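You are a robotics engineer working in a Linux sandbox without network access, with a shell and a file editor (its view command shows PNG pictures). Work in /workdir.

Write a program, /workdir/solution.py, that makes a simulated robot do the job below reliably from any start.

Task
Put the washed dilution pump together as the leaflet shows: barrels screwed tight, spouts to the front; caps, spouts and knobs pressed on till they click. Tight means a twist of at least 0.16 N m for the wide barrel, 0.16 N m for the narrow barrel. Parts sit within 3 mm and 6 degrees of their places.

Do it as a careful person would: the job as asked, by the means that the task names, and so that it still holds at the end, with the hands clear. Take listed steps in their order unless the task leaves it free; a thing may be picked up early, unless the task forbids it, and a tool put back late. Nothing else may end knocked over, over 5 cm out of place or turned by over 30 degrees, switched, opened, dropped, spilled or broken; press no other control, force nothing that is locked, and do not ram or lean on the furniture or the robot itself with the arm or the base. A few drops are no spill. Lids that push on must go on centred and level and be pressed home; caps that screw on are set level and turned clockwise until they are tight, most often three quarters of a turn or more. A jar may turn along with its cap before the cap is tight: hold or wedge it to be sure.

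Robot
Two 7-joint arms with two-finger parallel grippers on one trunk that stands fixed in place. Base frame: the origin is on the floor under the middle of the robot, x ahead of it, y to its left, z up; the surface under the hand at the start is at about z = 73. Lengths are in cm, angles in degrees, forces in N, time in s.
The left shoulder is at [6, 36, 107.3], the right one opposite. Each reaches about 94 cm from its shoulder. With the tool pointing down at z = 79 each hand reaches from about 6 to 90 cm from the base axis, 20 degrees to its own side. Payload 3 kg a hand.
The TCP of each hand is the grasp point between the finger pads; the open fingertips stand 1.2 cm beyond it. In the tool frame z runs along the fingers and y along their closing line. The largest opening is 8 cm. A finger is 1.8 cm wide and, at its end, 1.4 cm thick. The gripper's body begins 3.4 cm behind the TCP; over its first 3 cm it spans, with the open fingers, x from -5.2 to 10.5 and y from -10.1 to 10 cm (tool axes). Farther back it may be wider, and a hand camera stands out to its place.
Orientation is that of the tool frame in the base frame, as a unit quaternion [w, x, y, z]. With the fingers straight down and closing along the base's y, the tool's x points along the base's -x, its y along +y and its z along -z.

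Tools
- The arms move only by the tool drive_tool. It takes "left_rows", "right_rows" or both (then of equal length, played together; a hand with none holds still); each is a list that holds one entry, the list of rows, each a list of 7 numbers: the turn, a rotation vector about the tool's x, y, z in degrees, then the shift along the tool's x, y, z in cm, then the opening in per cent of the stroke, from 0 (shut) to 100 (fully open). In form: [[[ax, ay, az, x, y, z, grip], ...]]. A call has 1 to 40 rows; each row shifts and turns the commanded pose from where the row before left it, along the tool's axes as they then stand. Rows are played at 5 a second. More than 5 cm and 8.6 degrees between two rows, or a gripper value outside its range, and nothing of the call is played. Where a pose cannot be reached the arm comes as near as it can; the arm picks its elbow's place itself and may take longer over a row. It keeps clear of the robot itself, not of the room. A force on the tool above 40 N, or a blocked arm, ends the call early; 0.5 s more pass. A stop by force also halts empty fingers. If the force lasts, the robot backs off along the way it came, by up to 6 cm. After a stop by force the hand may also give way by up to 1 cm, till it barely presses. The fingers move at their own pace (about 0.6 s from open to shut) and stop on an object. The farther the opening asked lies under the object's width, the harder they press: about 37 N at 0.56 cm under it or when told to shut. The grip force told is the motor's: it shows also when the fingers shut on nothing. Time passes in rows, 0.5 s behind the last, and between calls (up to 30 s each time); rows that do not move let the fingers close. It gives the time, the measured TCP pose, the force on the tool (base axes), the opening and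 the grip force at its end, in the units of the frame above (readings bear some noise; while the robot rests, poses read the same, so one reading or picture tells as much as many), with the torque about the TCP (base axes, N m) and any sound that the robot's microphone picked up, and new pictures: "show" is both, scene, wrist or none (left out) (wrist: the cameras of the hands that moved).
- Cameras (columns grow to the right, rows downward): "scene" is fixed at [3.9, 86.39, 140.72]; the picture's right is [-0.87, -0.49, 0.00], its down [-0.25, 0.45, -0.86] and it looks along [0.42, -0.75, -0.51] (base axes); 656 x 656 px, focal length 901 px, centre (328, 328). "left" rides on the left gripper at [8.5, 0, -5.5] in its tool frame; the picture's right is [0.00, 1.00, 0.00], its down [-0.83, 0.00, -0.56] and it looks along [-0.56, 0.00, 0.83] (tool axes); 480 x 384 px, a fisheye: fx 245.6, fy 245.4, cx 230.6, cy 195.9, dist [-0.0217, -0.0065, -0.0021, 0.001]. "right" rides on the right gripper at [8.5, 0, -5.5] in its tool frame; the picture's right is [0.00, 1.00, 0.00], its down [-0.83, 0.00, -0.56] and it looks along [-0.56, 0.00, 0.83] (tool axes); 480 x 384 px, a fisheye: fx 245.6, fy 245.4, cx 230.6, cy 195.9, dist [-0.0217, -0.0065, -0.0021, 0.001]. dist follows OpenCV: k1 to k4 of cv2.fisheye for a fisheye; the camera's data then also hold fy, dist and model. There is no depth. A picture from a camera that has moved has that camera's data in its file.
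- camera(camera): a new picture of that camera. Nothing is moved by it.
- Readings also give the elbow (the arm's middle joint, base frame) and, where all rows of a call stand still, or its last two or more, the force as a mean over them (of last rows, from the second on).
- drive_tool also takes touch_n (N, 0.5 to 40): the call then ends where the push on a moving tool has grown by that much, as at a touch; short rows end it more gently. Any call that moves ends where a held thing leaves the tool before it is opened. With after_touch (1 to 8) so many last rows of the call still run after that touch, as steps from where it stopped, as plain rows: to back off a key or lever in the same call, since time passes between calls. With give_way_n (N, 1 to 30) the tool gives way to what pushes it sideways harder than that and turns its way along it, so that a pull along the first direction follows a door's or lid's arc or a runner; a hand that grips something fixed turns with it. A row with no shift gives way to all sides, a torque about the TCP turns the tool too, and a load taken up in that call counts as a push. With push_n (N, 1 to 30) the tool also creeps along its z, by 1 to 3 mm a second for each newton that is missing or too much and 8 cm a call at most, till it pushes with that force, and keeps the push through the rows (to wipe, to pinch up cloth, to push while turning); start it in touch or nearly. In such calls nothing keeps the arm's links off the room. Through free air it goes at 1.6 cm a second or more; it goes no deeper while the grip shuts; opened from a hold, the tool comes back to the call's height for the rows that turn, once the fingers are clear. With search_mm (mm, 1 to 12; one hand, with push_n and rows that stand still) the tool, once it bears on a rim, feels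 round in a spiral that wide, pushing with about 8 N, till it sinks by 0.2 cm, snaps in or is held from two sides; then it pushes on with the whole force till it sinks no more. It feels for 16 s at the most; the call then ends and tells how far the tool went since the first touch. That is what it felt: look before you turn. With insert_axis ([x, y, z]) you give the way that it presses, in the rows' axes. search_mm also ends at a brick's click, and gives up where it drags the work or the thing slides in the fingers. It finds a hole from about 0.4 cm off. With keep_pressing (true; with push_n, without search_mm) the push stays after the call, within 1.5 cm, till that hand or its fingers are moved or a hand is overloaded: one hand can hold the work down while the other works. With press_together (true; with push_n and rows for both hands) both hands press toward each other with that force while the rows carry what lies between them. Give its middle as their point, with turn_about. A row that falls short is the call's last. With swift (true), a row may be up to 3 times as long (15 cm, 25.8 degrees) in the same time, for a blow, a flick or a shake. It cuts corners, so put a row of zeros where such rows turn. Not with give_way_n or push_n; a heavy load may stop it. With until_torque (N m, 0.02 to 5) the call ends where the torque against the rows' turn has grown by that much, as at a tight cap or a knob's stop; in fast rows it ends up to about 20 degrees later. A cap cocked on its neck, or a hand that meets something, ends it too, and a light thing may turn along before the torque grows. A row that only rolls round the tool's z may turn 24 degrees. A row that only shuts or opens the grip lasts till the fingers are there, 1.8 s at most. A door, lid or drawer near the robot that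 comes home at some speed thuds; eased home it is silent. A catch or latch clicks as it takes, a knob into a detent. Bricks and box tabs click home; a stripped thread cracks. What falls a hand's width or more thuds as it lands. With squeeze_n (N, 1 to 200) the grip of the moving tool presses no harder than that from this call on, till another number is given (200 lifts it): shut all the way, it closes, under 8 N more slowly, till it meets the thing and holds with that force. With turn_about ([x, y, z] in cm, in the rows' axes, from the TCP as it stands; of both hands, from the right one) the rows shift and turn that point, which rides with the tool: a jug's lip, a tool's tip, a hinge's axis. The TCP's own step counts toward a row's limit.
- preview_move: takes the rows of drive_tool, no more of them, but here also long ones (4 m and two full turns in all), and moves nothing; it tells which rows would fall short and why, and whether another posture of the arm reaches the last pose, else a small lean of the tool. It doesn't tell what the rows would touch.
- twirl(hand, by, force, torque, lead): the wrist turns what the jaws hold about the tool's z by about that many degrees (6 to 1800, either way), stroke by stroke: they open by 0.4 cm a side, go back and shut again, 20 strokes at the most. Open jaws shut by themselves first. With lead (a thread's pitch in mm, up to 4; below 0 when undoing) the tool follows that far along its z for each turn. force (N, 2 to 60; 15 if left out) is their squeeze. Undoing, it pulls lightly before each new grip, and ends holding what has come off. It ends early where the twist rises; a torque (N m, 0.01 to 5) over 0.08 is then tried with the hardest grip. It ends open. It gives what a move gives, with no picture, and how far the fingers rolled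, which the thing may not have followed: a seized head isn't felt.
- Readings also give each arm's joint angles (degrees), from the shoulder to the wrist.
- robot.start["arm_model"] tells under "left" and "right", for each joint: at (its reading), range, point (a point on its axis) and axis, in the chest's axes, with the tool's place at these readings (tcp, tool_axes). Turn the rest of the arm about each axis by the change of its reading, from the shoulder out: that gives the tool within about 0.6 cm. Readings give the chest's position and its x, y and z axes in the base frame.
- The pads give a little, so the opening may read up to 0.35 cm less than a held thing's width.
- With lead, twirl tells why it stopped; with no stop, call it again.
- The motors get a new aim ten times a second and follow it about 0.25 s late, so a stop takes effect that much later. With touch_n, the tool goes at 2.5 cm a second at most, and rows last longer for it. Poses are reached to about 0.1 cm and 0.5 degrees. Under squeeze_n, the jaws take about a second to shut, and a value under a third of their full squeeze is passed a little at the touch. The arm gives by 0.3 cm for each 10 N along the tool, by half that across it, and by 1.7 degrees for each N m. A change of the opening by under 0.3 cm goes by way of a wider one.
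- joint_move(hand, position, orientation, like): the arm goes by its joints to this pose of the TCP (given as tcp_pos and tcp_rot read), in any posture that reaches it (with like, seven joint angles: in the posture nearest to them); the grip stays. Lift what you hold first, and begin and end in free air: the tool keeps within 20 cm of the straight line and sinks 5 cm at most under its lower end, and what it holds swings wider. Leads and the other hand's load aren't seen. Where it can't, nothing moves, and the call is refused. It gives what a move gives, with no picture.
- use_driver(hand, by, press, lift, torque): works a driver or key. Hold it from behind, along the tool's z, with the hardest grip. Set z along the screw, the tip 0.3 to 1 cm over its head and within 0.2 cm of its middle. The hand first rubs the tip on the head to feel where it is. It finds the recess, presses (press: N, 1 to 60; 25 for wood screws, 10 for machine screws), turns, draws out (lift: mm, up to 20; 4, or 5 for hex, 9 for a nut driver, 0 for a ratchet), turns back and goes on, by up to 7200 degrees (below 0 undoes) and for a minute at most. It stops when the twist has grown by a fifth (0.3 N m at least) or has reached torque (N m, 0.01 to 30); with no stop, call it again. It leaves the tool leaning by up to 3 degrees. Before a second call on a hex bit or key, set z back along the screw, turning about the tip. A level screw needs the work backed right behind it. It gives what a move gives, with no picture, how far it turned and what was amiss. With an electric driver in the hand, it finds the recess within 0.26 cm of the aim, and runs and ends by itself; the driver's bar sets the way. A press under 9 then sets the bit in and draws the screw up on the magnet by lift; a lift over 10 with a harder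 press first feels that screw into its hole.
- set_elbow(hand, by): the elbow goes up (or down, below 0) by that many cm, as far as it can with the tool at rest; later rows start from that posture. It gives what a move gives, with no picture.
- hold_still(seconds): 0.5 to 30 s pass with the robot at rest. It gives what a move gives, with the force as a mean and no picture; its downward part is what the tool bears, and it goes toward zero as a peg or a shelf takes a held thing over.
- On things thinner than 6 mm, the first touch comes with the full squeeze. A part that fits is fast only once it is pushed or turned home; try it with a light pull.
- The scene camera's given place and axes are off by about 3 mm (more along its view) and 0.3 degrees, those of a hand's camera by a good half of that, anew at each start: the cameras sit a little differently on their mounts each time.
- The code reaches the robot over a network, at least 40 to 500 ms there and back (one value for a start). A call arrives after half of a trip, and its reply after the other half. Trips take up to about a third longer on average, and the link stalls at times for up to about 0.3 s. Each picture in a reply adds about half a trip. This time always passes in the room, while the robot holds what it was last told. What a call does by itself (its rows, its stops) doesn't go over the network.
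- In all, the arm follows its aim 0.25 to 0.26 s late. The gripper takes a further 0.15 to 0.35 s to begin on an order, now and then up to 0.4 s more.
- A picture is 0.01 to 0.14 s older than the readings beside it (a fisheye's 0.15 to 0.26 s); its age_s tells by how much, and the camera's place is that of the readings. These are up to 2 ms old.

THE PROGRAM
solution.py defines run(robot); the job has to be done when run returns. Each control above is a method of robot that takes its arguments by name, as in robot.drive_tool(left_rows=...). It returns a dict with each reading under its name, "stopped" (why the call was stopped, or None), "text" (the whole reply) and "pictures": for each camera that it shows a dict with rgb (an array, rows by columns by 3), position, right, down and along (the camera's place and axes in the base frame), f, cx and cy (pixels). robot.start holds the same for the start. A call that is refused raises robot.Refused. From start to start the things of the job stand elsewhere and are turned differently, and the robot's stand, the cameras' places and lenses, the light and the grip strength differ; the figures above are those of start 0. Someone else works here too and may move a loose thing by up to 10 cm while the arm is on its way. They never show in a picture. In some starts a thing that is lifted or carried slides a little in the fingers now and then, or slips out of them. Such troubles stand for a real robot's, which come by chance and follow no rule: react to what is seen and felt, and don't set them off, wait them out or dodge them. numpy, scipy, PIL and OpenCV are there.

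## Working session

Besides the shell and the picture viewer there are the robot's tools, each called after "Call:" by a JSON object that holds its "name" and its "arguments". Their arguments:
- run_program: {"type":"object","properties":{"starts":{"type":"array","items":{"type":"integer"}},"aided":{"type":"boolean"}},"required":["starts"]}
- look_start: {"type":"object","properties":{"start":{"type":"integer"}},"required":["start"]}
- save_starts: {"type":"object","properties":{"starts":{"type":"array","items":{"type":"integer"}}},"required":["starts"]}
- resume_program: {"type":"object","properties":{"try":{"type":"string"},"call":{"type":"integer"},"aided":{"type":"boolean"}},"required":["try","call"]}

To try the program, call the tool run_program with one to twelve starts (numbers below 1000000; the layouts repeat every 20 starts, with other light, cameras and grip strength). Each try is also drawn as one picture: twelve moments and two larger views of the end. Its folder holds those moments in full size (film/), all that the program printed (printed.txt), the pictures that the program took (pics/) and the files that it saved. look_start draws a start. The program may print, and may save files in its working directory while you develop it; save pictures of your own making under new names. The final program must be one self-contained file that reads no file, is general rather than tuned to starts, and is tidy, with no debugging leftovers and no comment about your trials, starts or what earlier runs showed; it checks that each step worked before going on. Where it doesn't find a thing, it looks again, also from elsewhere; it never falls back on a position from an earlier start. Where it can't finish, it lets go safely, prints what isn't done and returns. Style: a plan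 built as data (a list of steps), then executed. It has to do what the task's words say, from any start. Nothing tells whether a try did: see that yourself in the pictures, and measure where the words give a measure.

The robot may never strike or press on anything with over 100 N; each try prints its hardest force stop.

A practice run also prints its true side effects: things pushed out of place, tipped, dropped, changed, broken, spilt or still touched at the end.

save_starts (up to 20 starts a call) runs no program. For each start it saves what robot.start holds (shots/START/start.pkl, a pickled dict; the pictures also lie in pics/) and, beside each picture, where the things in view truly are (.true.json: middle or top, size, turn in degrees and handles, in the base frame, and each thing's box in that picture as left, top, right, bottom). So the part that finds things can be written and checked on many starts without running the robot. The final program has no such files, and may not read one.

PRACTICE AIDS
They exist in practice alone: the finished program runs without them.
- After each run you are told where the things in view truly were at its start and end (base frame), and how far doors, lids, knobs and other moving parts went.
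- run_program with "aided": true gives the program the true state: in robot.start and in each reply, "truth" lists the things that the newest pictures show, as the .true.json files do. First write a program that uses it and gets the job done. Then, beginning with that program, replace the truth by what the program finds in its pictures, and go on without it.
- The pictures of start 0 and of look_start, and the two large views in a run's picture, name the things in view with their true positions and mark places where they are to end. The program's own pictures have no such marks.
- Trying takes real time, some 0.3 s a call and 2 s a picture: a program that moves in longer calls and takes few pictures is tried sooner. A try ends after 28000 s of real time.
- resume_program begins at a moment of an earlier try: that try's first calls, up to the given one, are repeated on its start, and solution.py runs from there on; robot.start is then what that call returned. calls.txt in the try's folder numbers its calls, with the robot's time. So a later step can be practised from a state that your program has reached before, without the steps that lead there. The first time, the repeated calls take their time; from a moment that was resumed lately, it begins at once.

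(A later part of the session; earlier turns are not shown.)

```bash
cd /workdir && cat src/a_*.py src/b_*.py
```

```text
import functools
import itertools
import re
from dataclasses import dataclass, field

import cv2
import numpy as np
from scipy import ndimage
from scipy.spatial import ConvexHull, cKDTree
from scipy.spatial.transform import Rotation


# ----------------------------------------------------------------------------- poses (4 x 4, cm, degrees)

X, Y, Z = np.eye(3)


def length(v):
    return np.linalg.norm(v, axis=-1)


def unit(v):
    v = np.asarray(v, float)
    return v / (length(v)[..., None] + 1e-12)


def turn(axis, degrees=1.0):
    vector = np.asarray(axis, float) * np.asarray(degrees, float)[..., None]
    return Rotation.from_rotvec(vector.reshape(-1, 3), degrees=True).as_matrix().reshape(vector.shape + (3,))


def turn_vector(rot):
    return Rotation.from_matrix(rot).as_rotvec(degrees=True)


def angle_between(a, b):
    return np.degrees(np.arccos(np.clip(np.sum(unit(a) * unit(b), -1), -1, 1)))


def swing(a, b):
    """The smallest rotation that takes direction a to direction b."""
    return turn(unit(np.cross(a, np.asarray(b) + (1e-7, 2e-7, 0))), angle_between(a, b))


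def bearing(degrees):
    radians = np.radians(degrees)
    return np.stack([np.cos(radians), np.sin(radians), 0 * radians], -1)


def heading(v):
    return np.degrees(np.arctan2(v[..., 1], v[..., 0]))


def wrap(degrees):
    return (degrees + 180) % 360 - 180


def pose_of(position=(0, 0, 0), rot=np.eye(3)):
    position = np.asarray(position, float)
    pose = np.zeros(np.broadcast_shapes(position.shape[:-1], rot.shape[:-2]) + (4, 4))
    pose[..., :3, :3], pose[..., :3, 3], pose[..., 3, 3] = rot, position, 1
    return pose


def inverse(pose):
    back = np.swapaxes(pose[..., :3, :3], -1, -2)
    return pose_of(-(back @ pose[..., :3, 3:])[..., 0], back)


def carry(pose, points):
    """Points moved by a pose, or by each of several poses."""
    points = np.asarray(points, float)
    origin = pose[..., :3, 3]
    return points @ np.swapaxes(pose[..., :3, :3], -1, -2) + (origin[..., None, :] if points.ndim > 1 else origin)


def shifted(pose, by):
    return pose_of(pose[..., :3, 3] + by, pose[..., :3, :3])


def turned(pose, rot, about):
    return pose_of(about + rot @ (pose[:3, 3] - about), rot @ pose[:3, :3])


def tilt_of(pose):
    return angle_between(pose[..., :3, 2], Z)


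def steps_between(a, b, pitch):
    """Middles of equal steps of about this pitch from a to b."""
    count = max(1, round(abs(b - a) / pitch))
    return a + (np.arange(count) + 0.5) / count * (b - a)


def grid(*axes):
    return np.stack(np.meshgrid(*axes, indexing="ij"), -1).reshape(-1, len(axes))


def ramp(value, low, high):
    return np.clip((value - low) / (high - low), 0, 1)


# ----------------------------------------------------------------------------- shapes

def slab(start, step, low, high):
    """Where the lines start + t * step enter and leave low..high."""
    step = np.where(np.abs(step) < 1e-9, 1e-9, step)
    a, b = (low - start) / step, (high - start) / step
    return np.minimum(a, b), np.maximum(a, b)


def circle(radius, z, pitch):
    angle = steps_between(0, 2 * np.pi, min(pitch / radius, 0.5))
    c, s = np.cos(angle), np.sin(angle)
    return np.stack([radius * c, radius * s, z + 0 * c], 1), np.stack([-s, c, 0 * c], 1)


class Piece:
    """A simple body. It gives its edges as seen from an eye, where rays meet it, and its distance."""
    inset = 0.02

    def __init__(self, paint=None, at=None):
        self.paint = paint
        self.at = np.eye(4) if at is None else at
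        self.back = inverse(self.at)


class Round(Piece):
    """A turned body about z with a profile of (radius, z) corners."""

    def __init__(self, profile, paint=None, at=None, rims=True):
        super().__init__(paint, at)
        self.profile, self.rims = profile, rims
        self.bands = [(a, b) for a, b in zip(profile, profile[1:]) if b[1] > a[1]]
        self.radii, self.lows, self.highs = np.array(
            [(min(a[0], b[0]), a[1], b[1]) for a, b in self.bands]).T[:, :, None]

    def edges(self, eye, pitch):
        found = [circle(r, z, pitch) for r, z in self.profile] if self.rims else []
        for (r0, z0), (r1, z1) in self.bands:
            slope = (r1 - r0) / (z1 - z0)
            cosine = (r0 + slope * (eye[2] - z0)) / (np.hypot(*eye[:2]) + 1e-9)
            if abs(cosine) < 1:
                z = steps_between(z0, z1, pitch)[:, None]
                for side in (1, -1):
                    out = bearing(np.degrees(np.arctan2(eye[1], eye[0]) + side * np.arccos(cosine)))
                    found.append((out * (r0 + slope * (z - z0)) + z * Z, unit(out * slope + Z) + 0 * z))
        return found

    def meet(self, eye, rays):
        a = rays[:, 0] ** 2 + rays[:, 1] ** 2 + 1e-12
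        b = rays[:, :2] @ eye[:2]
        square = b * b - a * (eye[:2] @ eye[:2] - (self.radii - self.inset) ** 2)
        root = np.sqrt(np.maximum(square, 0))
        enter, leave = slab(eye[2], rays[:, 2], self.lows, self.highs)
        enter, leave = np.maximum(enter, (-b - root) / a), np.minimum(leave, (root - b) / a)
        return np.where((square > 0) & (enter < leave) & (leave > 0), enter, np.inf).min(0)

    def distance(self, points):
        radii = np.array([[max(a[0], b[0])] for a, b in self.bands])
        out = np.hypot(points[:, 0], points[:, 1]) - radii
        over = np.maximum(self.lows - points[:, 2], points[:, 2] - self.highs)
        return (np.hypot(np.maximum(out, 0), np.maximum(over, 0)) + np.minimum(np.maximum(out, over), 0)).min(0)

    def skin(self, pitch):
        levels = list(self.profile) + [(a[0], z) for a, b in self.bands for z in steps_between(a[1], b[1], pitch)]
        return np.concatenate([circle(r, z, pitch)[0] for r, z in levels])


class Box(Piece):
    def __init__(self, low, high, paint=None, at=None):
        super().__init__(paint, at)
        self.low, self.high = np.minimum(low, high), np.maximum(low, high)

    def edges(self, eye, pitch):
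        found = []
        for k in range(3):
            spans = list(zip(self.low, self.high))
            spans[k] = steps_between(*spans[k], pitch)
            points = grid(*spans)
            found.append((points, np.eye(3)[k] + 0 * points))
        return found

    def meet(self, eye, rays):
        enter, leave = slab(eye, rays, self.low + self.inset, self.high - self.inset)
        enter, leave = enter.max(1), leave.min(1)
        return np.where((enter < leave) & (leave > 0), enter, np.inf)

    def distance(self, points):
        out = np.maximum(self.low - points, points - self.high)
        return np.linalg.norm(np.maximum(out, 0), axis=1) + np.minimum(out.max(1), 0)

    def skin(self, pitch):
        points = grid(*[np.linspace(a, b, 2 + int((b - a) / pitch)) for a, b in zip(self.low, self.high)])
        return points[self.distance(points) > -1e-6]


class Ball(Piece):
    def __init__(self, radius):
        super().__init__(None, pose_of(radius * Z))
        self.radius = radius

    def edges(self, eye, pitch):
        near = self.radius ** 2 / np.linalg.norm(eye)
        points, tangents = circle(np.sqrt(self.radius ** 2 - near ** 2), near, pitch)
        facing = swing(Z, unit(eye))
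        return [(points @ facing.T, tangents @ facing.T)]

    def meet(self, eye, rays):
        b = rays @ eye
        square = b * b - eye @ eye + (self.radius - self.inset) ** 2
        return np.where(square > 0, -b - np.sqrt(np.abs(square)), np.inf)

    def distance(self, points):
        return np.linalg.norm(points, axis=1) - self.radius

    def skin(self, pitch):
        directions = grid(*[(-1, 0, 1)] * 3)
        return self.radius * unit(directions[directions.any(1)])


class Shape:
    """A rigid thing: solid pieces, and dark round holes (x, y, z, radius, facing)."""

    def __init__(self, pieces, holes=(), pitch=0.2):
        self.pieces, self.holes, self.pitch = list(pieces), holes, pitch
        self.skin = np.concatenate([carry(p.at, p.skin(0.7)) for p in self.pieces])
        self.hull = self.skin[ConvexHull(self.skin).vertices]
        self.middle, self.half = (self.skin.min(0) + self.skin.max(0)) / 2, np.ptp(self.skin, axis=0) / 2
        self.reach = length(self.skin - self.middle).max()
        self.height = self.skin[:, 2].max()

    def lowest(self, poses):
        return carry(poses, self.hull)[..., 2].min(-1)

    def gaps(self, poses, points, limit):
        """For each pose, how near the shape comes to the points; no more than the limit."""
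        result, middles = np.full(len(poses), float(limit)), carry(poses, self.middle)
        points = points[cKDTree(middles).query(points, distance_upper_bound=self.reach + limit)[0] < np.inf]
        for first in range(0, len(poses), 64):
            local = carry(inverse(poses[first:first + 64]), points)
            near = np.nonzero((np.abs(local - self.middle) < self.half + limit).all(-1))
            np.minimum.at(result, first + near[0], self.distance(local[near]))
        return result

    def meet(self, eye, rays):
        return np.min([p.meet(carry(p.back, eye), rays @ p.at[:3, :3]) for p in self.pieces], 0)

    def distance(self, points):
        return np.min([p.distance(carry(p.back, points)) for p in self.pieces], 0)

    def outline(self, eye, coarse=1.0):
        """Visible edge points, the direction across each edge, and the paint that lies in that direction."""
        pitch = self.pitch * coarse
        found = [(carry(p.at, points), tangents @ p.at[:3, :3].T, [p.paint or ""] * len(points))
                 for p in self.pieces for points, tangents in p.edges(carry(p.back, eye), pitch)]
        points, tangents, paints = (np.concatenate(column) for column in zip(*found))
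        paints = paints.astype("U6")
        across = unit(np.cross(tangents, points - eye))
        aside = 0.006 * np.linalg.norm(eye - points, axis=1, keepdims=True) * across
        ahead, behind = (np.isfinite(self.meet(eye, unit(points + s * aside - eye))) for s in (1, -1))
        across[behind & ~ahead] *= -1
        paints[ahead == behind] = ""
        for x, y, z, radius, facing in self.holes:
            if (eye[2] - z) * facing > 0.15 * np.linalg.norm(eye - (x, y, z)):
                rim, along = circle(radius, z, min(pitch / 2, radius / 3))
                inward = unit(np.cross(along, rim + (x, y, 0) - eye))
                inward *= -np.sign(np.sum(inward[:, :2] * rim[:, :2], 1))[:, None]
                points, across = np.vstack([points, rim + (x, y, 0)]), np.vstack([across, inward])
                paints = np.append(paints, ["dark"] * len(rim))
        seen = self.meet(eye, unit(points - eye)) > np.linalg.norm(points - eye, axis=1) - 0.04
        return points[seen], across[seen], paints[seen]


def rod(radius, low, high, paint=None, at=None, rims=True):
    return Round([(radius, low), (radius, high)], paint, at, rims)


def tube(radius, a, b):
    a, b = np.array(a, float), np.array(b, float)
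    return rod(radius, 0, np.linalg.norm(b - a), at=pose_of(a, swing(Z, unit(b - a))), rims=False)


def finger_pieces(opening, inset=0.0):
    pieces = []
    for side in (1, -1):
        face = side * opening / 2
        pieces.append(Box((-0.9, face + side * inset, -0.75), (0.9, face + side * 1.5, 1.15)))
        pieces.append(Box((-1.05, face + side * max(0.3, 5 * inset), -2.0), (1.05, face + side * 2.2, -0.6)))
        pieces.append(Box((-1.1, face + side * max(0.3, 5 * inset), -4.0), (1.1, face + side * 2.75, -2.0)))
    return pieces


@functools.lru_cache(maxsize=None)
def gripper_shape(opening):
    """What the hand hides from its own camera, in the tool frame."""
    return Shape([Box((-2.1, -10.2, -10.0), (2.1, 10.2, -3.3))] + finger_pieces(opening, 0.2))


@functools.lru_cache(maxsize=None)
def fingers_shape(opening):
    return Shape(finger_pieces(opening))


HAND = Shape([Box((-2.1, -10.2, -11), (2.1, 10.2, -3.4)), Box((-5.2, -1.8, -9), (3.1, 1.8, -4.5)),
              Box((6.4, -2, -9), (11, 2, -3.8)), Box((2, -0.6, -10.5), (8, 0.6, -5.5)),
              Box((-3, 0, -15.5), (3, 9, -11)), rod(4.6, -22, -9)])


def cage_shape(skirt, flange, paint):
    profile = [(skirt - 0.12, 0), (skirt, 0.15), (skirt, 1.2), (flange, 1.2), (flange, 1.5), (0.6, 1.5), (0.6, 2.7)]
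    return Shape([Round(profile, paint)], holes=[(0, 0, 2.7, 0.3, 1)], pitch=0.15)


def cap_shape(radius, paint):
    return Shape([rod(radius, 0, 1.3, paint)], holes=[(0, 0, 1.3, 0.5, 1)], pitch=radius / 10)


def barrel_shape(collar, radius, paint):
    return Shape([rod(collar, 0, 1.7, paint), rod(radius, 1.7, 8.5)], pitch=collar / 10)


def plunger_shape(radius):
    return Shape([rod(radius, 0, 0.9, rims=False), rod(radius, 0.9, 1.5, "white"),
                  Round([(0.45, 1.5), (0.45, 7.5), (0.29, 7.5), (0.29, 9.35)])], pitch=0.25)


def spout_shape():
    bends = [(0, 0, 3.0), (0, 0, 5.3), (0.3, 0, 6.0), (1, 0, 6.3), (3.25, 0, 6.3), (3.95, 0, 6.0), (4.25, 0, 5.3), (4.25, 0, 4.1)]
    return Shape([Round([(0.37, 0), (0.37, 1.15), (0.73, 1.15), (0.73, 3.0)], "dark")]
                 + [tube(0.25, a, b) for a, b in zip(bends, bends[1:])])


KNOB = Shape([Round([(0.75, 0), (0.75, 0.6), (1.05, 1.0), (1.05, 1.7), (0.85, 1.9)], "red")],
             holes=[(0, 0, 0, 0.32, -1)], pitch=0.15)
SPOUT = spout_shape()
BAR = Shape([Box((-7.5, -1.2, 0), (7.5, 1.2, 0.8))], holes=[(x, 0, 0.8, 0.38, 1) for x in (-4.5, 4.5)], pitch=0.4)
LEAFLET = Shape([Box((0, -21, 0), (0.2, 21, 29.7), "white", pose_of(0.5 * Z, turn(Y, 30)))], pitch=1.0)
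MAT = Shape([Box((-9, -15, 0), (9, 15, 0.8), "white")], pitch=0.8)
BASE = Shape([Box((-6.5, -10.9, 0), (6.5, 10.9, 1.4)), Box((-5.1, -8.5, 1.4), (5.1, 8.5, 5), "white"),
              rod(2.2, 5, 6.2, at=pose_of((1.7, 4.5, 0))), rod(1.3, 5, 6.2, at=pose_of((1.7, -4.5, 0)))],
             holes=[(1.7, 4.5, 6.2, 0.96, 1), (1.7, -4.5, 6.2, 0.66, 1), (-3.7, 4.5, 5, 0.45, 1), (-3.7, -4.5, 5, 0.45, 1)],
             pitch=0.4)
```

```bash
cd /workdir && cat src/c_*.py src/d_*.py
```

```text
# ----------------------------------------------------------------------------- pictures

class Camera:
    """A hand camera's fisheye lens, and the correction of its mount that calibration finds."""

    def __init__(self, picture):
        self.focal = np.array([picture["f"], picture["fy"]], float)
        self.centre = np.array([picture["cx"], picture["cy"]], float)
        self.dist = picture["dist"]
        self.size = np.array(picture["rgb"].shape[1::-1])
        self.mount, self.correction = np.zeros(6), np.eye(4)

    def correct(self, mount):
        self.mount, self.correction = np.array(mount), pose_of(mount[:3], turn(mount[3:]))

    def bend(self, angle):
        k, square = self.dist, angle * angle
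        return angle * (1 + square * (k[0] + square * (k[1] + square * (k[2] + square * k[3]))))

    def project(self, local):
        radius = np.hypot(local[..., 0], local[..., 1]) + 1e-9
        scale = self.bend(np.arctan2(radius, local[..., 2])) / radius
        return local[..., :2] * scale[..., None] * self.focal + self.centre

    def unproject(self, pixels):
        flat = (pixels - self.centre) / self.focal
        angles = np.linspace(0, 1.5, 300)
        angle = np.interp(np.linalg.norm(flat, axis=-1), self.bend(angles), angles)[..., None]
        return np.concatenate([unit(flat) * np.sin(angle), np.cos(angle)], -1)


def sample(image, pixels):
    """Values of an image at pixel positions; nothing outside it."""
    flat = np.asarray(pixels, np.float32).reshape(-1, 2)
    padded = np.zeros((-(-max(len(flat), 1) // 1000) * 1000, 2), np.float32)
    padded[:len(flat)] = flat
    values = cv2.remap(image, padded.reshape(-1, 1000, 2), None, cv2.INTER_LINEAR)
    return values.reshape(len(padded), -1)[:len(flat)].reshape(pixels.shape[:-1] + image.shape[2:])


def blur(image, sigma):
    return cv2.GaussianBlur(image, (0, 0), sigma)


def gradients(image):
    return cv2.Scharr(image, -1, 1, 0) / 32, cv2.Scharr(image, -1, 0, 1) / 32


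class View:
    """One picture, with the maps that are drawn from it."""
    LENS_ANGLE = 1.02

    def __init__(self, camera, picture, tool, opening):
        self.camera, self.tool, self.opening = camera, tool, opening
        self.pixels = np.asarray(picture["rgb"], np.uint8)
        axes = np.array([picture["right"], picture["down"], picture["along"]], float).T
        self.told = pose_of(picture["position"], Rotation.from_matrix(axes).as_matrix())

    @property
    def pose(self):
        return self.told @ self.camera.correction

    @property
    def eye(self):
        return self.pose[:3, 3]

    def project(self, points):
        pose = self.pose
        return self.camera.project((points - pose[:3, 3]) @ pose[:3, :3])

    @property
    @functools.lru_cache(maxsize=14)
    def rgb(self):
        return blur(self.pixels.astype(np.float32), 0.6)

    def depth(self):
        """How far each square of four pixels sees before the robot's own hand is in the way."""
        width, height = self.camera.size
        local = self.camera.unproject(grid(np.arange(0.5, height, 2), np.arange(0.5, width, 2))[:, ::-1])
        to_tool = inverse(self.tool) @ self.pose
        far = gripper_shape(round(self.opening, 1)).meet(to_tool[:3, 3], local @ to_tool[:3, :3].T)
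        far = np.where(local[:, 2] > np.cos(self.LENS_ANGLE), np.minimum(far, 1e3), 0).astype(np.float32)
        return ndimage.minimum_filter(far.reshape(-1, (width + 1) // 2), 3, mode="constant")

    def sees(self, points, pixels=None):
        pixels = self.project(points) if pixels is None else pixels
        column, row = np.moveaxis(np.clip(np.rint(pixels), 0, self.camera.size - 1).astype(int) // 2, -1, 0)
        return length(points - self.eye) < self.depth[row, column]

    def paint(self, name):
        """How strongly each pixel shows this paint."""
        r, g, b = np.moveaxis(self.rgb, -1, 0)
        total = r + g + b + 20
        if name == "blue":
            return ramp((b - r) / total, 0.0, 0.2)
        if name == "orange":
            return ramp((r - b) / total, 0.14, 0.34) * ramp((g - b) / total, 0.04, 0.11)
        if name == "red":
            return ramp((r - g) / total, 0.1, 0.3) * ramp((g - b) / total, 0.15, 0.08)
        return np.log(total) * (1.0 if name == "white" else -1.0)

    @functools.lru_cache(maxsize=14)
    def edges(self):
        """Doubled-angle direction and strength, from 0 to 1, of the edge at each pixel."""
        gx, gy = np.array(gradients(self.rgb)) / (blur(self.rgb.mean(2), 2) + 15)[..., None]
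        xx, yy, xy = (gx * gx).mean(2), (gy * gy).mean(2), (gx * gy).mean(2)
        return np.dstack([xx - yy, 2 * xy, xx + yy]) / (xx + yy + 0.035 ** 2)[..., None]

    @functools.lru_cache(maxsize=40)
    def edge_field(self, name, sigma):
        """Edge directions: signed ones up a paint's slope or, with no paint, doubled angles of any edge."""
        if not name:
            return blur(self.edges()[..., :2], sigma)
        gx, gy = gradients(blur(self.paint(name), 1.0))
        return blur(np.dstack([gx, gy]) * (self.edges()[..., 2] / np.sqrt(gx * gx + gy * gy + 0.025 ** 2))[..., None], sigma)

    def trace(self, shape, pose, coarse=1.0):
        """The shape's outline in this picture: points, pixels, unit normals, pixels per cm across, paints."""
        points, across, paints = shape.outline(carry(inverse(pose), self.eye), coarse)
        points, across = carry(pose, points), across @ pose[:3, :3].T
        along = unit(np.cross(points - self.eye, across))
        pixels, beside, ahead = self.project(np.stack([points, points + 0.01 * across, points + 0.01 * along]))
        normals = unit(ahead - pixels)[:, ::-1] * (1, -1)
        scale = np.sum((beside - pixels) * normals, 1) / 0.01
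        return points, pixels, normals * np.sign(scale)[:, None], across * np.abs(scale)[:, None], paints

    def agreement(self, pixels, normals, paints, sigma):
        """For each outline pixel, from -1 to 1: is there such an edge in the picture?"""
        result = np.zeros(pixels.shape[:-1], np.float32)
        for name in set(paints):
            mine = paints == name
            nx, ny = normals[mine].T
            wanted = (nx, ny) if name else (nx * nx - ny * ny, 2 * nx * ny)
            found = sample(self.edge_field(name, sigma), pixels[..., mine, :])
            result[..., mine] = found[..., 0] * wanted[0] + found[..., 1] * wanted[1]
        return result

    def nearest_edges(self, pixels, normals, paints, window):
        """Offset along each normal to the best edge within about the window, and that edge's weight."""
        offsets = np.arange(-np.ceil(window) - 2, np.ceil(window) + 2.1, 0.5)
        line = pixels[:, None] + normals[:, None] * offsets[:, None]
        colour = sample(self.rgb, line)
        level = colour.mean((1, 2))[:, None] + 30
        strength = np.linalg.norm(np.gradient(colour, axis=1), axis=2) * 2 / level
        for name in set(paints) - {""}:
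            mine = paints == name
            slope = np.gradient(sample(self.paint(name), line[mine]), axis=1) * 2
            strength[mine] *= ramp(ndimage.maximum_filter1d(slope, 3, axis=1), 0.0, 0.08)
        left, middle, right = strength[:, :-2], strength[:, 1:-1], strength[:, 2:]
        liking = np.sqrt(middle) * np.exp(-0.5 * (offsets[1:-1] / window) ** 2)
        best = np.where((middle >= left) & (middle > right), liking, 0).argmax(1)
        left, middle, right = (a[np.arange(len(best)), best] for a in (left, middle, right))
        fine = np.clip(0.5 * (right - left) / np.maximum(2 * middle - left - right, 1e-6), -0.5, 0.5)
        return offsets[1:-1][best] + 0.5 * fine, middle ** 2 / (middle ** 2 + 0.08 ** 2)


# ----------------------------------------------------------------------------- fitting shapes to pictures

FREE = (2.0, 2.0, 2.0, 20.0, 20.0, 20.0)
LEVEL = (2.0, 2.0, 2.0, 0.01, 0.01, 20.0)
MOUNT_DOUBT = np.array([0.17, 0.17, 0.17, 0.17, 0.17, 0.17])


def fit(shape, pose, views, doubt=FREE, axes=np.eye(3), windows=(5, 4, 3, 2, 1.5, 1.5), calibrate=False):
    """Moves a pose onto the pictures' edges. doubt: its spread in cm and degrees along and about the axes."""
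    cameras = list({id(v.camera): v.camera for v in views}.values()) if calibrate else []
    stiffness = 1 / np.concatenate([doubt] + [MOUNT_DOUBT] * len(cameras)) ** 2
    moved = np.concatenate([np.zeros(6)] + [c.mount for c in cameras])
    for window in windows:
        middle = carry(pose, shape.middle)
        normal, pull = np.diag(stiffness), -stiffness * moved
        for view in views:
            traced = view.trace(shape, pose)
            points, pixels, normals, slope, paints = (a[view.sees(traced[0], traced[1])] for a in traced)
            if len(points) < 5:
                continue
            offset, weight = view.nearest_edges(pixels, normals, paints, window)
            weight *= 0.5 / (1 + (offset / (0.45 * window)) ** 2) ** 2
            rows = np.zeros((len(points), len(moved)))
            rows[:, :6] = np.hstack([slope @ axes, np.radians(np.cross(points - middle, slope) @ axes)])
            if calibrate:
                k, own = 6 + 6 * cameras.index(view.camera), view.pose[:3, :3]
                rows[:, k:k + 6] = -np.hstack([slope @ own, np.radians(np.cross(points - view.eye, slope) @ own)])
            normal, pull = normal + rows.T @ (rows * weight[:, None]), pull + rows.T @ (weight * offset)
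        step = np.linalg.solve(normal, pull)
        moved += step
        pose = shifted(turned(pose, turn(axes @ step[3:6], 1), middle), axes @ step[:3])
        for k, camera in enumerate(cameras):
            camera.correct(moved[6 + 6 * k:12 + 6 * k])
    return pose


def match(shape, pose, views, plain=0.6):
    """How well the pictures bear a pose out: near 0 for nothing, 0.5 and more for a clear thing."""
    total = count = 0.0
    for view in views:
        points, pixels, normals, _, paints = view.trace(shape, pose)
        seen = view.sees(points, pixels)
        if seen.any():
            weight = np.where(paints[seen] == "", plain, 1.0) / len(points)
            total += view.agreement(pixels[seen], normals[seen], paints[seen], 0.7) @ weight
            count += weight.sum()
    return total / max(count, plain / 2)


# ----------------------------------------------------------------------------- finding things

class Sheet:
    """A level raster over part of the table, onto which pictures are laid as if seen from above."""

    def __init__(self, low, high, pitch=0.25):
        self.low, self.pitch = np.asarray(low, float)[:2], pitch
        self.cells = np.ceil(np.asarray(high, float)[:2] - self.low).astype(int)

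    def place(self, index):
        return self.low + (np.asarray(index) + 0.5) * self.pitch

    @property
    def places(self):
        return self.place(grid(*[np.arange(round(n / self.pitch)) for n in self.cells]))

    def lay(self, view, image, z, slant=1.7):
        """The image as it falls on the level z, and how much each cell of it is worth."""
        points = grid(*[a + 0.5 + np.arange(n) for a, n in zip(self.low, self.cells)], [z])
        pixels = view.project(points)
        worth = view.sees(points, pixels) * ramp(length(points - view.eye) / (view.eye[2] - z), slant, 1.2)
        fine = [cv2.resize(a.reshape(*self.cells, -1).astype(np.float32), None, fx=1 / self.pitch, fy=1 / self.pitch)
                for a in (pixels, worth)]
        return cv2.remap(image, fine[0], None, cv2.INTER_LINEAR, borderMode=cv2.BORDER_REPLICATE), fine[1]

    def blend(self, views, image_of, z, response=lambda laid: laid):
        total, weight = 0.0, 0.0
        for view in views:
            laid, worth = self.lay(view, image_of(view), z)
            total, weight = total + response(laid) * worth, weight + worth
        return total, weight

    def peaks(self, score, apart, count):
        size = 2 * round(apart / self.pitch) + 1
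        index = np.argwhere((score == cv2.dilate(score, np.ones((size, size), np.uint8))) & (score > 0))
        index = index[np.argsort(-score[tuple(index.T)])[:count]]
        return [(float(score[tuple(i)]), self.place(i)) for i in index]

    def rectangles(self, views, paint, size, z, count):
        """The likeliest poses of a rectangle of paint that lies on the level z."""
        total, weight = self.blend(views, lambda view: view.paint(paint), z, lambda laid: np.array(gradients(blur(laid, 1.3))))
        slope = total[::-1] / (weight + 0.3)
        slope /= np.sqrt(np.sum(slope ** 2, 0) + 0.03 ** 2)
        half = np.array([*size, 0]) / 2
        sides = [(side * half * out + t * along, -side * out) for out, along in ((X, Y), (Y, X)) for side in (1, -1)
                 for t in steps_between(-half @ along, half @ along, length(half) / 12)]
        pad = int(length(half) / self.pitch) + 2
        slope = np.pad(slope, ((0, 0), (pad, pad), (pad, pad)))
        found = []
        for angle in range(0, 180, 3):
            score = np.zeros(weight.shape, np.float32)
            for point, inward in np.array(sides) @ turn(Z, angle).T:
                i, j = pad + np.rint(point[:2] / self.pitch).astype(int)
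                for part, window in zip(inward, slope[:, i:i + score.shape[0], j:j + score.shape[1]]):
                    cv2.scaleAdd(window, part, score, score)
            found += [(s / len(sides), pose_of((*at, z), turn(Z, angle))) for s, at in self.peaks(score, 5, count)]
        return distinct(found, 5)[:count]

    def blobs(self, views, paint, radius, z, count):
        """The likeliest places of a round patch of paint, or of a glint, on the level z."""
        def patch(laid):
            sigma = radius / self.pitch
            return np.tanh(2.5 * (blur(laid, 0.55 * sigma) - blur(laid, 1.4 * sigma)))

        def glint(laid):
            soft = blur(laid, 1.0)
            xx, yy, xy = (cv2.Sobel(soft, -1, *order) / 4 for order in ((2, 0), (0, 2), (1, 1)))
            round_top = -(xx + yy) / 2 - np.hypot((xx - yy) / 2, xy)
            return cv2.dilate(np.tanh(25 * round_top.clip(0)), np.ones((3, 3), np.uint8))

        total, weight = self.blend(views, lambda view: view.paint("white" if paint == "glint" else paint), z,
                                   glint if paint == "glint" else patch)
        return self.peaks(blur(total / (weight + 0.7), 0.8), max(radius, 0.75), count)


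def distinct(found, apart):
    """Scored poses, best first, without those that lie close to a better one."""
    kept = []
    for score, pose in sorted(found, key=lambda item: -item[0]):
        if all(length(pose[:3, 3] - other[:3, 3]) > apart for _, other in kept):
            kept.append((score, pose))
    return kept


def best_views(views, point, count=5):
    return sorted((view for view in views if view.sees(point)), key=lambda view: length(view.eye - point))[:count]


def scan(shape, poses, shifts, views):
    """Slides each pose over the shifts and gives its best place, with how well the edges agree there."""
    found = []
    for pose in poses:
        middle, total, count = carry(pose, shape.middle), np.zeros(len(shifts)), 0.0
        for view in views:
            points, pixels, normals, slope, paints = view.trace(shape, pose, coarse=2.0)
            seen = view.sees(points, pixels)
            if seen.sum() > 4:
                offsets = (view.project(middle + shifts) - view.project(middle)).astype(np.float32)
                sigma = 1.0 if length(slope).mean() < 11 else 1.8
                weight = np.where(paints[seen] == "", 0.6, 1.0) / len(points)
                total += view.agreement(pixels[seen].astype(np.float32) + offsets[:, None], normals[seen], paints[seen], sigma) @ weight
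                count += weight.sum()
        found.append((total.max() / max(count, 0.3), shifted(pose, shifts[total.argmax()])))
    return sorted(found, key=lambda item: -item[0])


def shine(view, shape, pose):
    """From 0 to 1: does a ball there show a glint on a plain body?"""
    middle = carry(pose, shape.middle)
    disc = grid(*[np.linspace(-0.8, 0.8, 17)] * 2, [0])
    disc = disc[length(disc) < 0.81] @ swing(Z, unit(view.eye - middle)).T * shape.height / 2
    light = sample(view.paint("white"), view.project(middle + disc))
    return ramp(light.max() - np.percentile(light, 60), 0.1, 0.4)


def bright_sheet(poses, views):
    """For each pose of the leaflet, from -1 to 1: is it brighter just inside its outline than just outside?"""
    rim = np.array([(0, y, 0) for y in range(-20, 21, 4)] + [(0, y, z) for y in (-21, 21) for z in range(1, 29, 4)], float)
    inward = np.where(rim[:, 2:] == 0, Z, -np.sign(rim[:, 1:2]) * Y)
    total = count = 1e-6
    for view in views:
        points = [carry(poses @ LEAFLET.pieces[0].at, rim + side * inward) for side in (1.2, -1.2)]
        pixels = [view.project(p) for p in points]
        inner, outer = (sample(blur(view.paint("white"), 1.5), p) for p in pixels)
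        seen = view.sees(points[0], pixels[0]) & view.sees(points[1], pixels[1])
        total, count = total + np.sum(seen * np.tanh(2 * (inner - outer)), 1), count + seen.sum(1)
    return total / np.maximum(count, 60)


def hunt(kind, sheet, views, floor, lies, allowed, floor_at, clues=40):
    """Scored poses of a kind of part that rests, in one of the given ways, on about this floor within the sheet."""
    paint, radius, _ = kind.mark
    lifts = np.array([0, 0.4, 0.8, 1.3])
    across = np.linspace(-1, 1, 2 * int(4 * radius + 2) + 1) * (radius + 0.5)
    found = []
    for lie in lies:
        attitudes = kind.attitudes(lie)
        level = carry(kind.resting(attitudes[0], (floor + 0.4) * Z), kind.mark[2] * Z)[2]
        levels = (level, level + 1.4) if kind.shape is BAR else (level,)
        spots = [np.array([*place, z]) for z in levels for _, place in sheet.blobs(views, paint, radius, z, 150)]
        spots = [spot for spot in spots if allowed(spot)]
        if kind.shape is BAR:
            guesses = [[pose_of((a + b) / 2 - 1.2 * Z, turn(Z, heading(a - b)))] for a, b in itertools.combinations(spots, 2)
                       if a[2] == b[2] and abs(length(a - b) - 9) < 0.5]
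        else:
            guesses = [[kind.resting(rot, np.array([*spot[:2], floor_at(spot)])) for rot in attitudes]
                       for spot in spots[:max(4, clues // len(attitudes))]]
        for poses in guesses[:4 * clues]:
            near = best_views(views, carry(poses[0], kind.shape.middle), 4)
            found += scan(kind.shape, poses, grid(across, across, lifts), near)[:1]
    proven = []
    for _, pose in sorted(found, key=lambda item: -item[0])[:14 if kind.is_ball else 6]:
        near = best_views(views, carry(pose, kind.shape.middle))
        if near:
            pose = fit(kind.shape, pose, near, (0.3, 0.3, 0.3, 5, 5, 10), windows=(3, 2, 1.5))
            proven.append((kind.proof(pose, near), pose))
    return sorted(proven, key=lambda item: -item[0])


def open_ground(view, mats):
    """The pixels that show plain stretches of table or mat, and those of blue cloth: nothing stands before them."""
    light = view.rgb.mean(2)
    beyond_hand = cv2.resize(view.depth, light.shape[::-1], interpolation=cv2.INTER_NEAREST) > 100
    detail = length(view.rgb - blur(view.rgb, 2.0)) / (blur(light, 3.0) + 15)
    labels, _ = ndimage.label(ndimage.binary_opening((blur(detail, 1.0) < 0.07) & beyond_hand, np.ones((3, 3))))
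    size, light_of, mat_of, blue_of = (np.bincount(labels.ravel(), image.ravel()) for image in (
        np.ones_like(light), light, silhouette(view, mats), view.paint("blue")))
    dark = light_of < 2.0 * np.percentile(light[beyond_hand], 15) * size
    cloth = blue_of > np.maximum(0.8 * size, 900)
    ground = (size > 250) & (dark | (mat_of > 0.9 * size)) & ~cloth
    return [ndimage.binary_dilation(which[labels] & (labels > 0), iterations=2) for which in (ground, cloth)]


def silhouette(view, solids):
    """The pixels that known things cover."""
    mask = np.zeros(view.pixels.shape[:2], np.uint8)
    for shape, pose in solids:
        for piece in shape.pieces:
            points = carry(pose @ piece.at, piece.skin(1.0))
            if view.sees(points).any():
                cv2.fillConvexPoly(mask, cv2.convexHull(np.rint(view.project(points)).astype(np.int32)), 1)
    return cv2.dilate(mask, np.ones((7, 7), np.uint8)).astype(np.float32)


def carve(sheet, views, solids, mats, table):
    """How high unknown things stand over each cell: up to there, the views find no open ground behind it."""
    votes = {}
    for view in views:
        known = silhouette(view, solids)
        ground, cloth = open_ground(view, mats)
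        votes[view] = [np.float32((1 - known) * (1 - 4 * free) - 0.3 * known) for free in (ground, ground | cloth)]
    heights = evidence = best = np.float32(0)
    for z in np.concatenate([np.arange(0.5, 6, 0.5), np.arange(6, 30)]):
        for view in views:
            laid, worth = sheet.lay(view, votes[view][int(z > 2)], table + z, slant=4)
            evidence = evidence + laid * worth
        evidence = evidence - 0.7
        heights, best = np.where(evidence > best, z, heights), np.maximum(evidence, best)
    return table + heights
```

```bash
cd /workdir && cat src/e_*.py src/f_*.py
```

```text
# ----------------------------------------------------------------------------- the parts

WIDEST = 7.8
ROUND = tuple(range(0, 360, 15))
DOWN = np.diag([-1.0, 1.0, -1.0])
FROM_ABOVE = (0, 15, -15, 30, -30, 45, -45, 60, -60)
FROM_BELOW = (75, -75, 90, -90, 105, -105, 120, -120, 135, -135, 150, -150, 165, -165, 180)


@dataclass(eq=False)
class Grip:
    """A way to hold a part: the tool's pose in the part's frame, the width there, and the line that the pads meet."""
    tool: np.ndarray
    width: float
    line: np.ndarray
    cost: float

    @property
    def opening(self):
        return min(self.width + 1.3, WIDEST)


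def grips(width, low, high, height, pitches=FROM_ABOVE, cost=0.0, sides=(0,), x=0.0):
    line = np.linspace((x, 0, low), (x, 0, high), 7)
    return [Grip(pose_of((x, 0, height), turn(Z, side) @ DOWN @ turn(Y, pitch)), width, line, cost + min(abs(pitch), 90) / 15)
            for side in sides for pitch in pitches]


@dataclass(eq=False)
class Kind:
    """What is known of a kind of part. Its frame stands on its foot, with z up as it sits in the pump."""
    name: str
    shape: Shape
    mark: tuple             # paint, radius and height of the patch by which it is spotted
    grips: list
    lies: tuple = ()        # rotation vectors of the ways it can come to rest, other than upright
    spins: tuple = ROUND    # turns about its z that make no difference to it

    @property
    def is_ball(self):
        return isinstance(self.shape.pieces[0], Ball)

    def resting(self, rot, place):
        """Its pose when it rests, turned so, with its patch over a place on the floor."""
        below = (rot @ (self.mark[2] * Z)) * (1, 1, 0) + (self.shape.skin @ rot[2]).min() * Z
        return pose_of(place - below, rot)

    def attitudes(self, lie):
        rot = turn(lie)
        if self.spins == ROUND and abs(rot[2, 2]) > 0.999:
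            return rot[None]
        return turn(Z, np.arange(0, 360, 30 if self.shape.reach < 3.5 else 12)) @ rot

    def squared(self, pose):
        """The same pose of a round part, spun so that its y axis is level."""
        if self.is_ball:
            return pose_of(carry(pose, self.shape.middle) - self.shape.middle)
        if self.spins != ROUND:
            return pose
        return pose_of(pose[:3, 3], turn(Z, heading(pose[:3, 2])) @ turn(Y, tilt_of(pose)))

    def topples_to(self, tilt):
        """The tilt at which it comes to rest when it is let go at this tilt."""
        heights = -self.shape.lowest(pose_of(rot=turn(Y, np.arange(0, 181, 2))) @ pose_of(-self.shape.skin.mean(0)))
        index = round(min(tilt, 180) / 2)
        while True:
            first = max(index - 2, 0)
            lowest = first + heights[first:index + 3].argmin()
            if lowest == index:
                return 2 * index
            index = lowest

    def proof(self, pose, views):
        """How well the pictures bear out that such a part is there."""
        score = match(self.shape, pose, views, 0.2 if self.shape is BAR else 0.6)
        if self.is_ball:
            score += 0.5 * np.median([shine(view, self.shape, pose) for view in views]) - 0.35
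        return score


def tipped(*degrees):
    return tuple(angle * Y for angle in degrees)


def ball_kind(name, radius):
    return Kind(name, Shape([Ball(radius)], pitch=radius / 6), ("glint", 0.3, 1.7 * radius),
                grips(2 * radius, radius, radius, radius + 0.45))


def cage_kind(paint, skirt, flange, lies):
    return Kind(f"{paint} cage", cage_shape(skirt, flange, paint), (paint, flange, 1.5),
                grips(1.2, 1.6, 2.7, 3.05) + grips(2 * flange, 1.2, 1.5, 1.35, FROM_ABOVE + FROM_BELOW, cost=3), lies)


def barrel_kind(name, paint, collar, radius):
    return Kind(name, barrel_shape(collar, radius, paint), (paint, min(collar, 2.0), 1.3),
                grips(2 * radius, 5.5, 8.5, 7.5) + grips(2 * collar, 0, 1.7, 0.85, FROM_BELOW), tipped(18, 92, 180))


def plunger_kind(name, radius, lying):
    return Kind(name, plunger_shape(radius), ("white", radius, 1.4),
                grips(0.9, 5.5, 7.5, 7.35, FROM_ABOVE + FROM_BELOW[:4]), tipped(18, lying))


def cap_kind(paint, radius):
    return Kind(f"{paint} cap", cap_shape(radius, paint), (paint, radius, 1.0),
                grips(2 * radius, 0, 1.3, 1.3) + grips(2 * radius, 0, 1.3, 0.65, FROM_BELOW), tipped(18, 90, 180))


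def spout_grips():
    """At the bend; else by the nut from the side, or on the level stretch with the hand rolled about it."""
    level = np.linspace((1.5, 0, 6.3), (2.7, 0, 6.3), 3)
    rolled = [Grip(pose_of((2.1, 0, 6.3), turn(X, roll) @ turn(Z, side) @ DOWN @ turn(Y, pitch)), 0.5, level, 6 + abs(roll) / 15)
              for side in (0, 180) for roll in (0, 20, -20, 35, -35, 50, -50) for pitch in (0, 20, -20, 40, -40)]
    return (grips(0.5, 4.2, 6.0, 5.9, FROM_ABOVE + (8, -8, 22, -22), sides=(0, 180), x=0.3) + rolled
            + grips(1.46, 1.15, 3.0, 2.7, (45, -45, 60, -60, 75, -75, 90, -90), cost=3, sides=(90, 270, 120, 240, 60, 300)))


LARGE_BALL, SMALL_BALL = ball_kind("large ball", 0.9), ball_kind("small ball", 0.6)
BLUE_CAGE = cage_kind("blue", 0.88, 1.55, tipped(18, 58, 128, 180))
ORANGE_CAGE = cage_kind("orange", 0.58, 1.05, tipped(68, 108, 180))
WIDE_BARREL = barrel_kind("wide barrel", "blue", 2.7, 2.42)
NARROW_BARREL = barrel_kind("narrow barrel", "orange", 1.8, 1.45)
WIDE_PLUNGER, NARROW_PLUNGER = plunger_kind("wide plunger", 2.0, 102), plunger_kind("narrow plunger", 1.15, 96)
BLUE_CAP, ORANGE_CAP = cap_kind("blue", 2.7), cap_kind("orange", 1.8)
SPOUT_KIND = Kind("spout", SPOUT, ("dark", 0.75, 2.0), spout_grips(), (90 * X, -90 * X), spins=(0,))
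BAR_KIND = Kind("handle bar", BAR, ("dark", 0.4, 0.8), grips(2.4, 0, 0.8, 1.0, FROM_ABOVE[:5]), spins=(0, 180))
KNOB_KIND = Kind("knob", KNOB, ("red", 1.0, 1.3), grips(2.1, 1.0, 1.7, 1.7, FROM_ABOVE + FROM_BELOW), tipped(83, 140, 180))


@dataclass(eq=False)
class Part:
    kind: Kind
    pose: np.ndarray = None         # None while it is held or lost
    last_seen: np.ndarray = None
    fitted: bool = False
    dropped: bool = False
    misses: list = field(default_factory=list)      # tool poses from which it was not got

    @property
    def middle(self):
        return carry(self.pose, self.kind.shape.middle)


# ----------------------------------------------------------------------------- arms and hands

STROKE = 8.0


class Trouble(Exception):
    """A step did not go as planned."""


class Arm:
    """The arm's own geometry, to judge which tool poses it reaches at ease."""
    EASY = np.array([0.0, 25.0, 0.0, 100.0, 0.0, 55.0, 0.0])

    def __init__(self, model, chest):
        self.at = np.array(model["at"], float)
        self.low, self.high = np.array(model["range"], float).T
        self.points, self.axes = carry(chest, model["point"]), np.array(model["axis"]) @ chest[:3, :3].T
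        self.tool = chest @ pose_of(model["tcp"], np.array(model["tool_axes"], float).T)
        self.hand = np.sign(self.axes[0, 2])
        self.mid_yaw = self.yaw(self.tool, 0) + self.hand * (self.at[6] - (self.low[6] + self.high[6]) / 2)

    def yaw(self, tools, middle=None):
        """The tool's turn about its own axis, counted from the arm's direction and within the wrist's range."""
        middle = self.mid_yaw if middle is None else middle
        upright = swing(tools[..., :3, 2], -Z) @ tools[..., :3, :3]
        return middle + wrap(heading(-upright[..., 0]) - heading(tools[..., :3, 3] - self.points[0]) - middle)

    def tool_at(self, positions, pointing, yaws):
        return pose_of(positions, swing(-Z, pointing) @ turn(Z, yaws + heading(positions - self.points[0])) @ DOWN)

    def forward(self, joints):
        moved, points, axes = np.eye(4) + np.zeros((len(joints), 4, 4)), [], []
        for point, axis, change in zip(self.points, self.axes, (joints - self.at).T):
            points.append(carry(moved, point))
            axes.append(moved[:, :3, :3] @ axis)
            rot = turn(axis, change)
            moved = moved @ pose_of(point - rot @ point, rot)
        return moved @ self.tool, np.stack(points, 1), np.stack(axes, 1)

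    def spheres(self, joints):
        """Middles of spheres that hold the arm, with the forearm's bow to one side, and, the last three, the hand."""
        tools, points, axes = self.forward(joints)
        forearm = np.linspace(points[:, 3], points[:, 4], 7, axis=1)
        bow = forearm[:, 4:] + self.hand * np.array([[3.5], [6.0], [7.0]]) * axes[:, 5:6]
        hand = carry(tools, [(0, 0, -27), (0, 0, -19), (0, 5, -7), (0, -5, -7), (5.5, 0, -7)])
        return np.concatenate([(points[:, 1:2] + points[:, 3:4]) / 2, forearm, bow, hand], 1)

    def posture(self, tools):
        """For each tool pose: how strained the arm is there (over 50: out of reach), and its joint angles."""
        joints = np.tile(self.EASY, (len(tools), 1))
        joints[:, 0] = self.hand * heading(tools[:, :3, 3] - self.points[0])
        joints[:, 6] = (self.low[6] + self.high[6]) / 2 - self.hand * (self.yaw(tools) - self.mid_yaw)
        for settling in np.linspace(1, -0.5, 24).clip(0):
            reached, points, axes = self.forward(joints)
            miss = np.hstack([tools[:, :3, 3] - reached[:, :3, 3],
                              0.4 * turn_vector(tools[:, :3, :3] @ np.swapaxes(reached[:, :3, :3], 1, 2))])
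            slope = np.concatenate([np.radians(np.cross(axes, reached[:, None, :3, 3] - points)), 0.4 * axes], 2)
            wish = 0.4 * (joints.clip(self.low + 20, self.high - 20) - joints)
            wish[:, 2] -= 0.15 * settling * joints[:, 2]
            left = miss - np.einsum("nj,njk->nk", settling * wish, slope)
            pull = np.linalg.solve(np.swapaxes(slope, 1, 2) @ slope + 0.002 * np.eye(6), left[..., None])
            step = settling * wish + (slope @ pull)[..., 0]
            step *= 25 / np.abs(step).max(1, keepdims=True).clip(25)
            joints = (joints + step).clip(self.low + 3, self.high - 3)
        cramped = ramp(np.minimum(joints - self.low, self.high - joints), 25, 3) ** 2
        crooked = ramp(np.abs(joints[:, 2]), 25, 90) + ramp(np.abs(joints[:, 4]), 45, 120) + ramp(joints[:, 5], 15, -10)
        stretched = ramp(joints[:, 3], 55, 30) ** 2
        return 100 * ramp(length(miss), 0.05, 0.3) + 4 * cramped.sum(1) + 2 * crooked + 5 * stretched, joints


class Link:
    """The robot's calls, with the newest readings and the cameras."""

    def __init__(self, robot):
        self.robot, self.reading, self.cameras = robot, dict(robot.start), {}
        self.clicked = False
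        chest = pose_of(self.reading["chest position"], np.array(self.reading["chest axes"], float).T)
        self.hands = [Hand(self, side, Arm(self.reading["arm_model"][side], chest)) for side in ("left", "right")]

    def call(self, control, **arguments):
        try:
            reply = getattr(self.robot, control)(**arguments)
        except self.robot.Refused as refusal:
            raise Trouble(f"{control} was refused: {refusal}") from refusal
        self.reading.update({key: value for key, value in reply.items() if value is not None})
        for sound in re.findall(r"snap|pop", "".join(re.findall(r"heard:.*", reply["text"]))):
            self.clicked = sound == "snap"
        return reply

    def views(self, reply):
        pictures = reply.get("pictures") or {}
        return [View(self.cameras.setdefault(hand.side, Camera(pictures[hand.side])), pictures[hand.side], hand.pose, hand.opening)
                for hand in self.hands if hand.side in pictures]

    def drive(self, paths, rest=2, **options):
        """Moves hands along paths of tool poses, together, and lets them come to rest."""
        count = max(len(path) for path in paths.values()) + rest
        rows = {hand: hand.rows(path, count) for hand, path in paths.items()}
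        calls = -(-count // 40)
        for call, chunk in enumerate(np.array_split(np.arange(count), calls), 1):
            given = {key: value for key, value in options.items() if key != "show" or call == calls}
            reply = self.call("drive_tool", **{f"{hand.side}_rows": [rows[hand][chunk].tolist()] for hand in rows}, **given)
            if reply.get("stopped"):
                break
        return reply


class Hand:
    def __init__(self, link, side, arm):
        self.link, self.side, self.arm = link, side, arm
        self.grip = 100.0

    def read(self, name):
        return np.array(self.link.reading[f"{self.side}_{name}"], float)

    @property
    def pose(self):
        return pose_of(self.read("tcp_pos"), Rotation.from_quat(np.roll(self.read("tcp_rot"), -1)).as_matrix())

    @property
    def opening(self):
        return float(self.read("opening"))

    @property
    def joints(self):
        return self.read("joint angles")

    def rows(self, path, count=0):
        poses = np.concatenate([self.pose[None], path, np.repeat(path[-1:], max(0, count - len(path)), 0)])
        steps = inverse(poses[:-1]) @ poses[1:]
        return np.column_stack([turn_vector(steps[:, :3, :3]), steps[:, :3, 3], np.full(len(steps), self.grip)])

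    def line(self, start, end, pitch=4.5, degrees=8.2, eased=True):
        """Tool poses from start to end, turning the way that the wrist's range allows."""
        ends = np.stack([start, end])
        yaws = self.arm.yaw(ends)
        angle = length(turn_vector(start[:3, :3].T @ end[:3, :3]))
        if angle < 15:
            yaws[1] = yaws[0] + wrap(yaws[1] - yaws[0])
        least = max(1, int(length(end[:3, 3] - start[:3, 3]) / pitch), int(angle / degrees))
        for count in itertools.count(least):
            share = np.linspace(0, 1, count + 1)
            if eased:
                share = share - 0.7 * np.sin(2 * np.pi * share) / (2 * np.pi) * min(1.0, 8 / count)
            poses = self.arm.tool_at(*[np.multiply.outer(1 - share, a) + np.multiply.outer(share, b)
                                       for a, b in (ends[:, :3, 3], ends[:, :3, 2], yaws)])
            steps = inverse(poses[:-1]) @ poses[1:]
            if length(steps[:, :3, 3]).max() <= pitch and length(turn_vector(steps[:, :3, :3])).max() <= degrees:
                return poses[1:]

    def path(self, corners, pitch=4.5):
        """Poses along straight lines through the corners, with a short rest at each."""
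        lines = [self.line(a, b, pitch, eased=pitch > 1) for a, b in zip([self.pose, *corners], corners)]
        return np.concatenate([np.concatenate([line, line[-1:]]) for line in lines])[:-1]

    def go(self, *corners, pitch=4.5, **options):
        return self.link.drive({self: self.path(corners, pitch)}, **options)

    def shift(self, by, **options):
        return self.go(shifted(self.pose, by), **options)

    def stay(self, rows=1, **options):
        return self.link.drive({self: self.pose[None]}, rest=rows - 1, **options)

    def open_to(self, width, **options):
        self.grip = float(np.clip(100 * width / STROKE, 0, 100))
        return self.stay(**options)

    def swing_to(self, target, joints):
        x, y, z, w = Rotation.from_matrix(target[:3, :3]).as_quat().tolist()
        return self.link.call("joint_move", hand=self.side, position=target[:3, 3].tolist(), orientation=[w, x, y, z],
                              like=joints.tolist())

    def feel(self, target, pitch=0.5, touch=4.0, **options):
        """Goes slowly to the target, or till it touches something."""
        return self.go(target, pitch=pitch, touch_n=touch, **options)

    def push_down(self, force, rows=6, **options):
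        return self.stay(rows, push_n=force, insert_axis=(-self.pose[2, :3]).tolist(), **options)

    def off(self, target):
        return length(target[:3, 3] - self.pose[:3, 3])

    def settle(self, target, within=0.12, tries=2):
        """Trims the tool's place, by its readings, till it is at the target."""
        for _ in range(tries):
            if self.off(target) < within or self.feel(target, 0.25).get("stopped"):
                break

    def picture(self):
        return self.link.views(self.link.call("camera", camera=self.side))[0]
```

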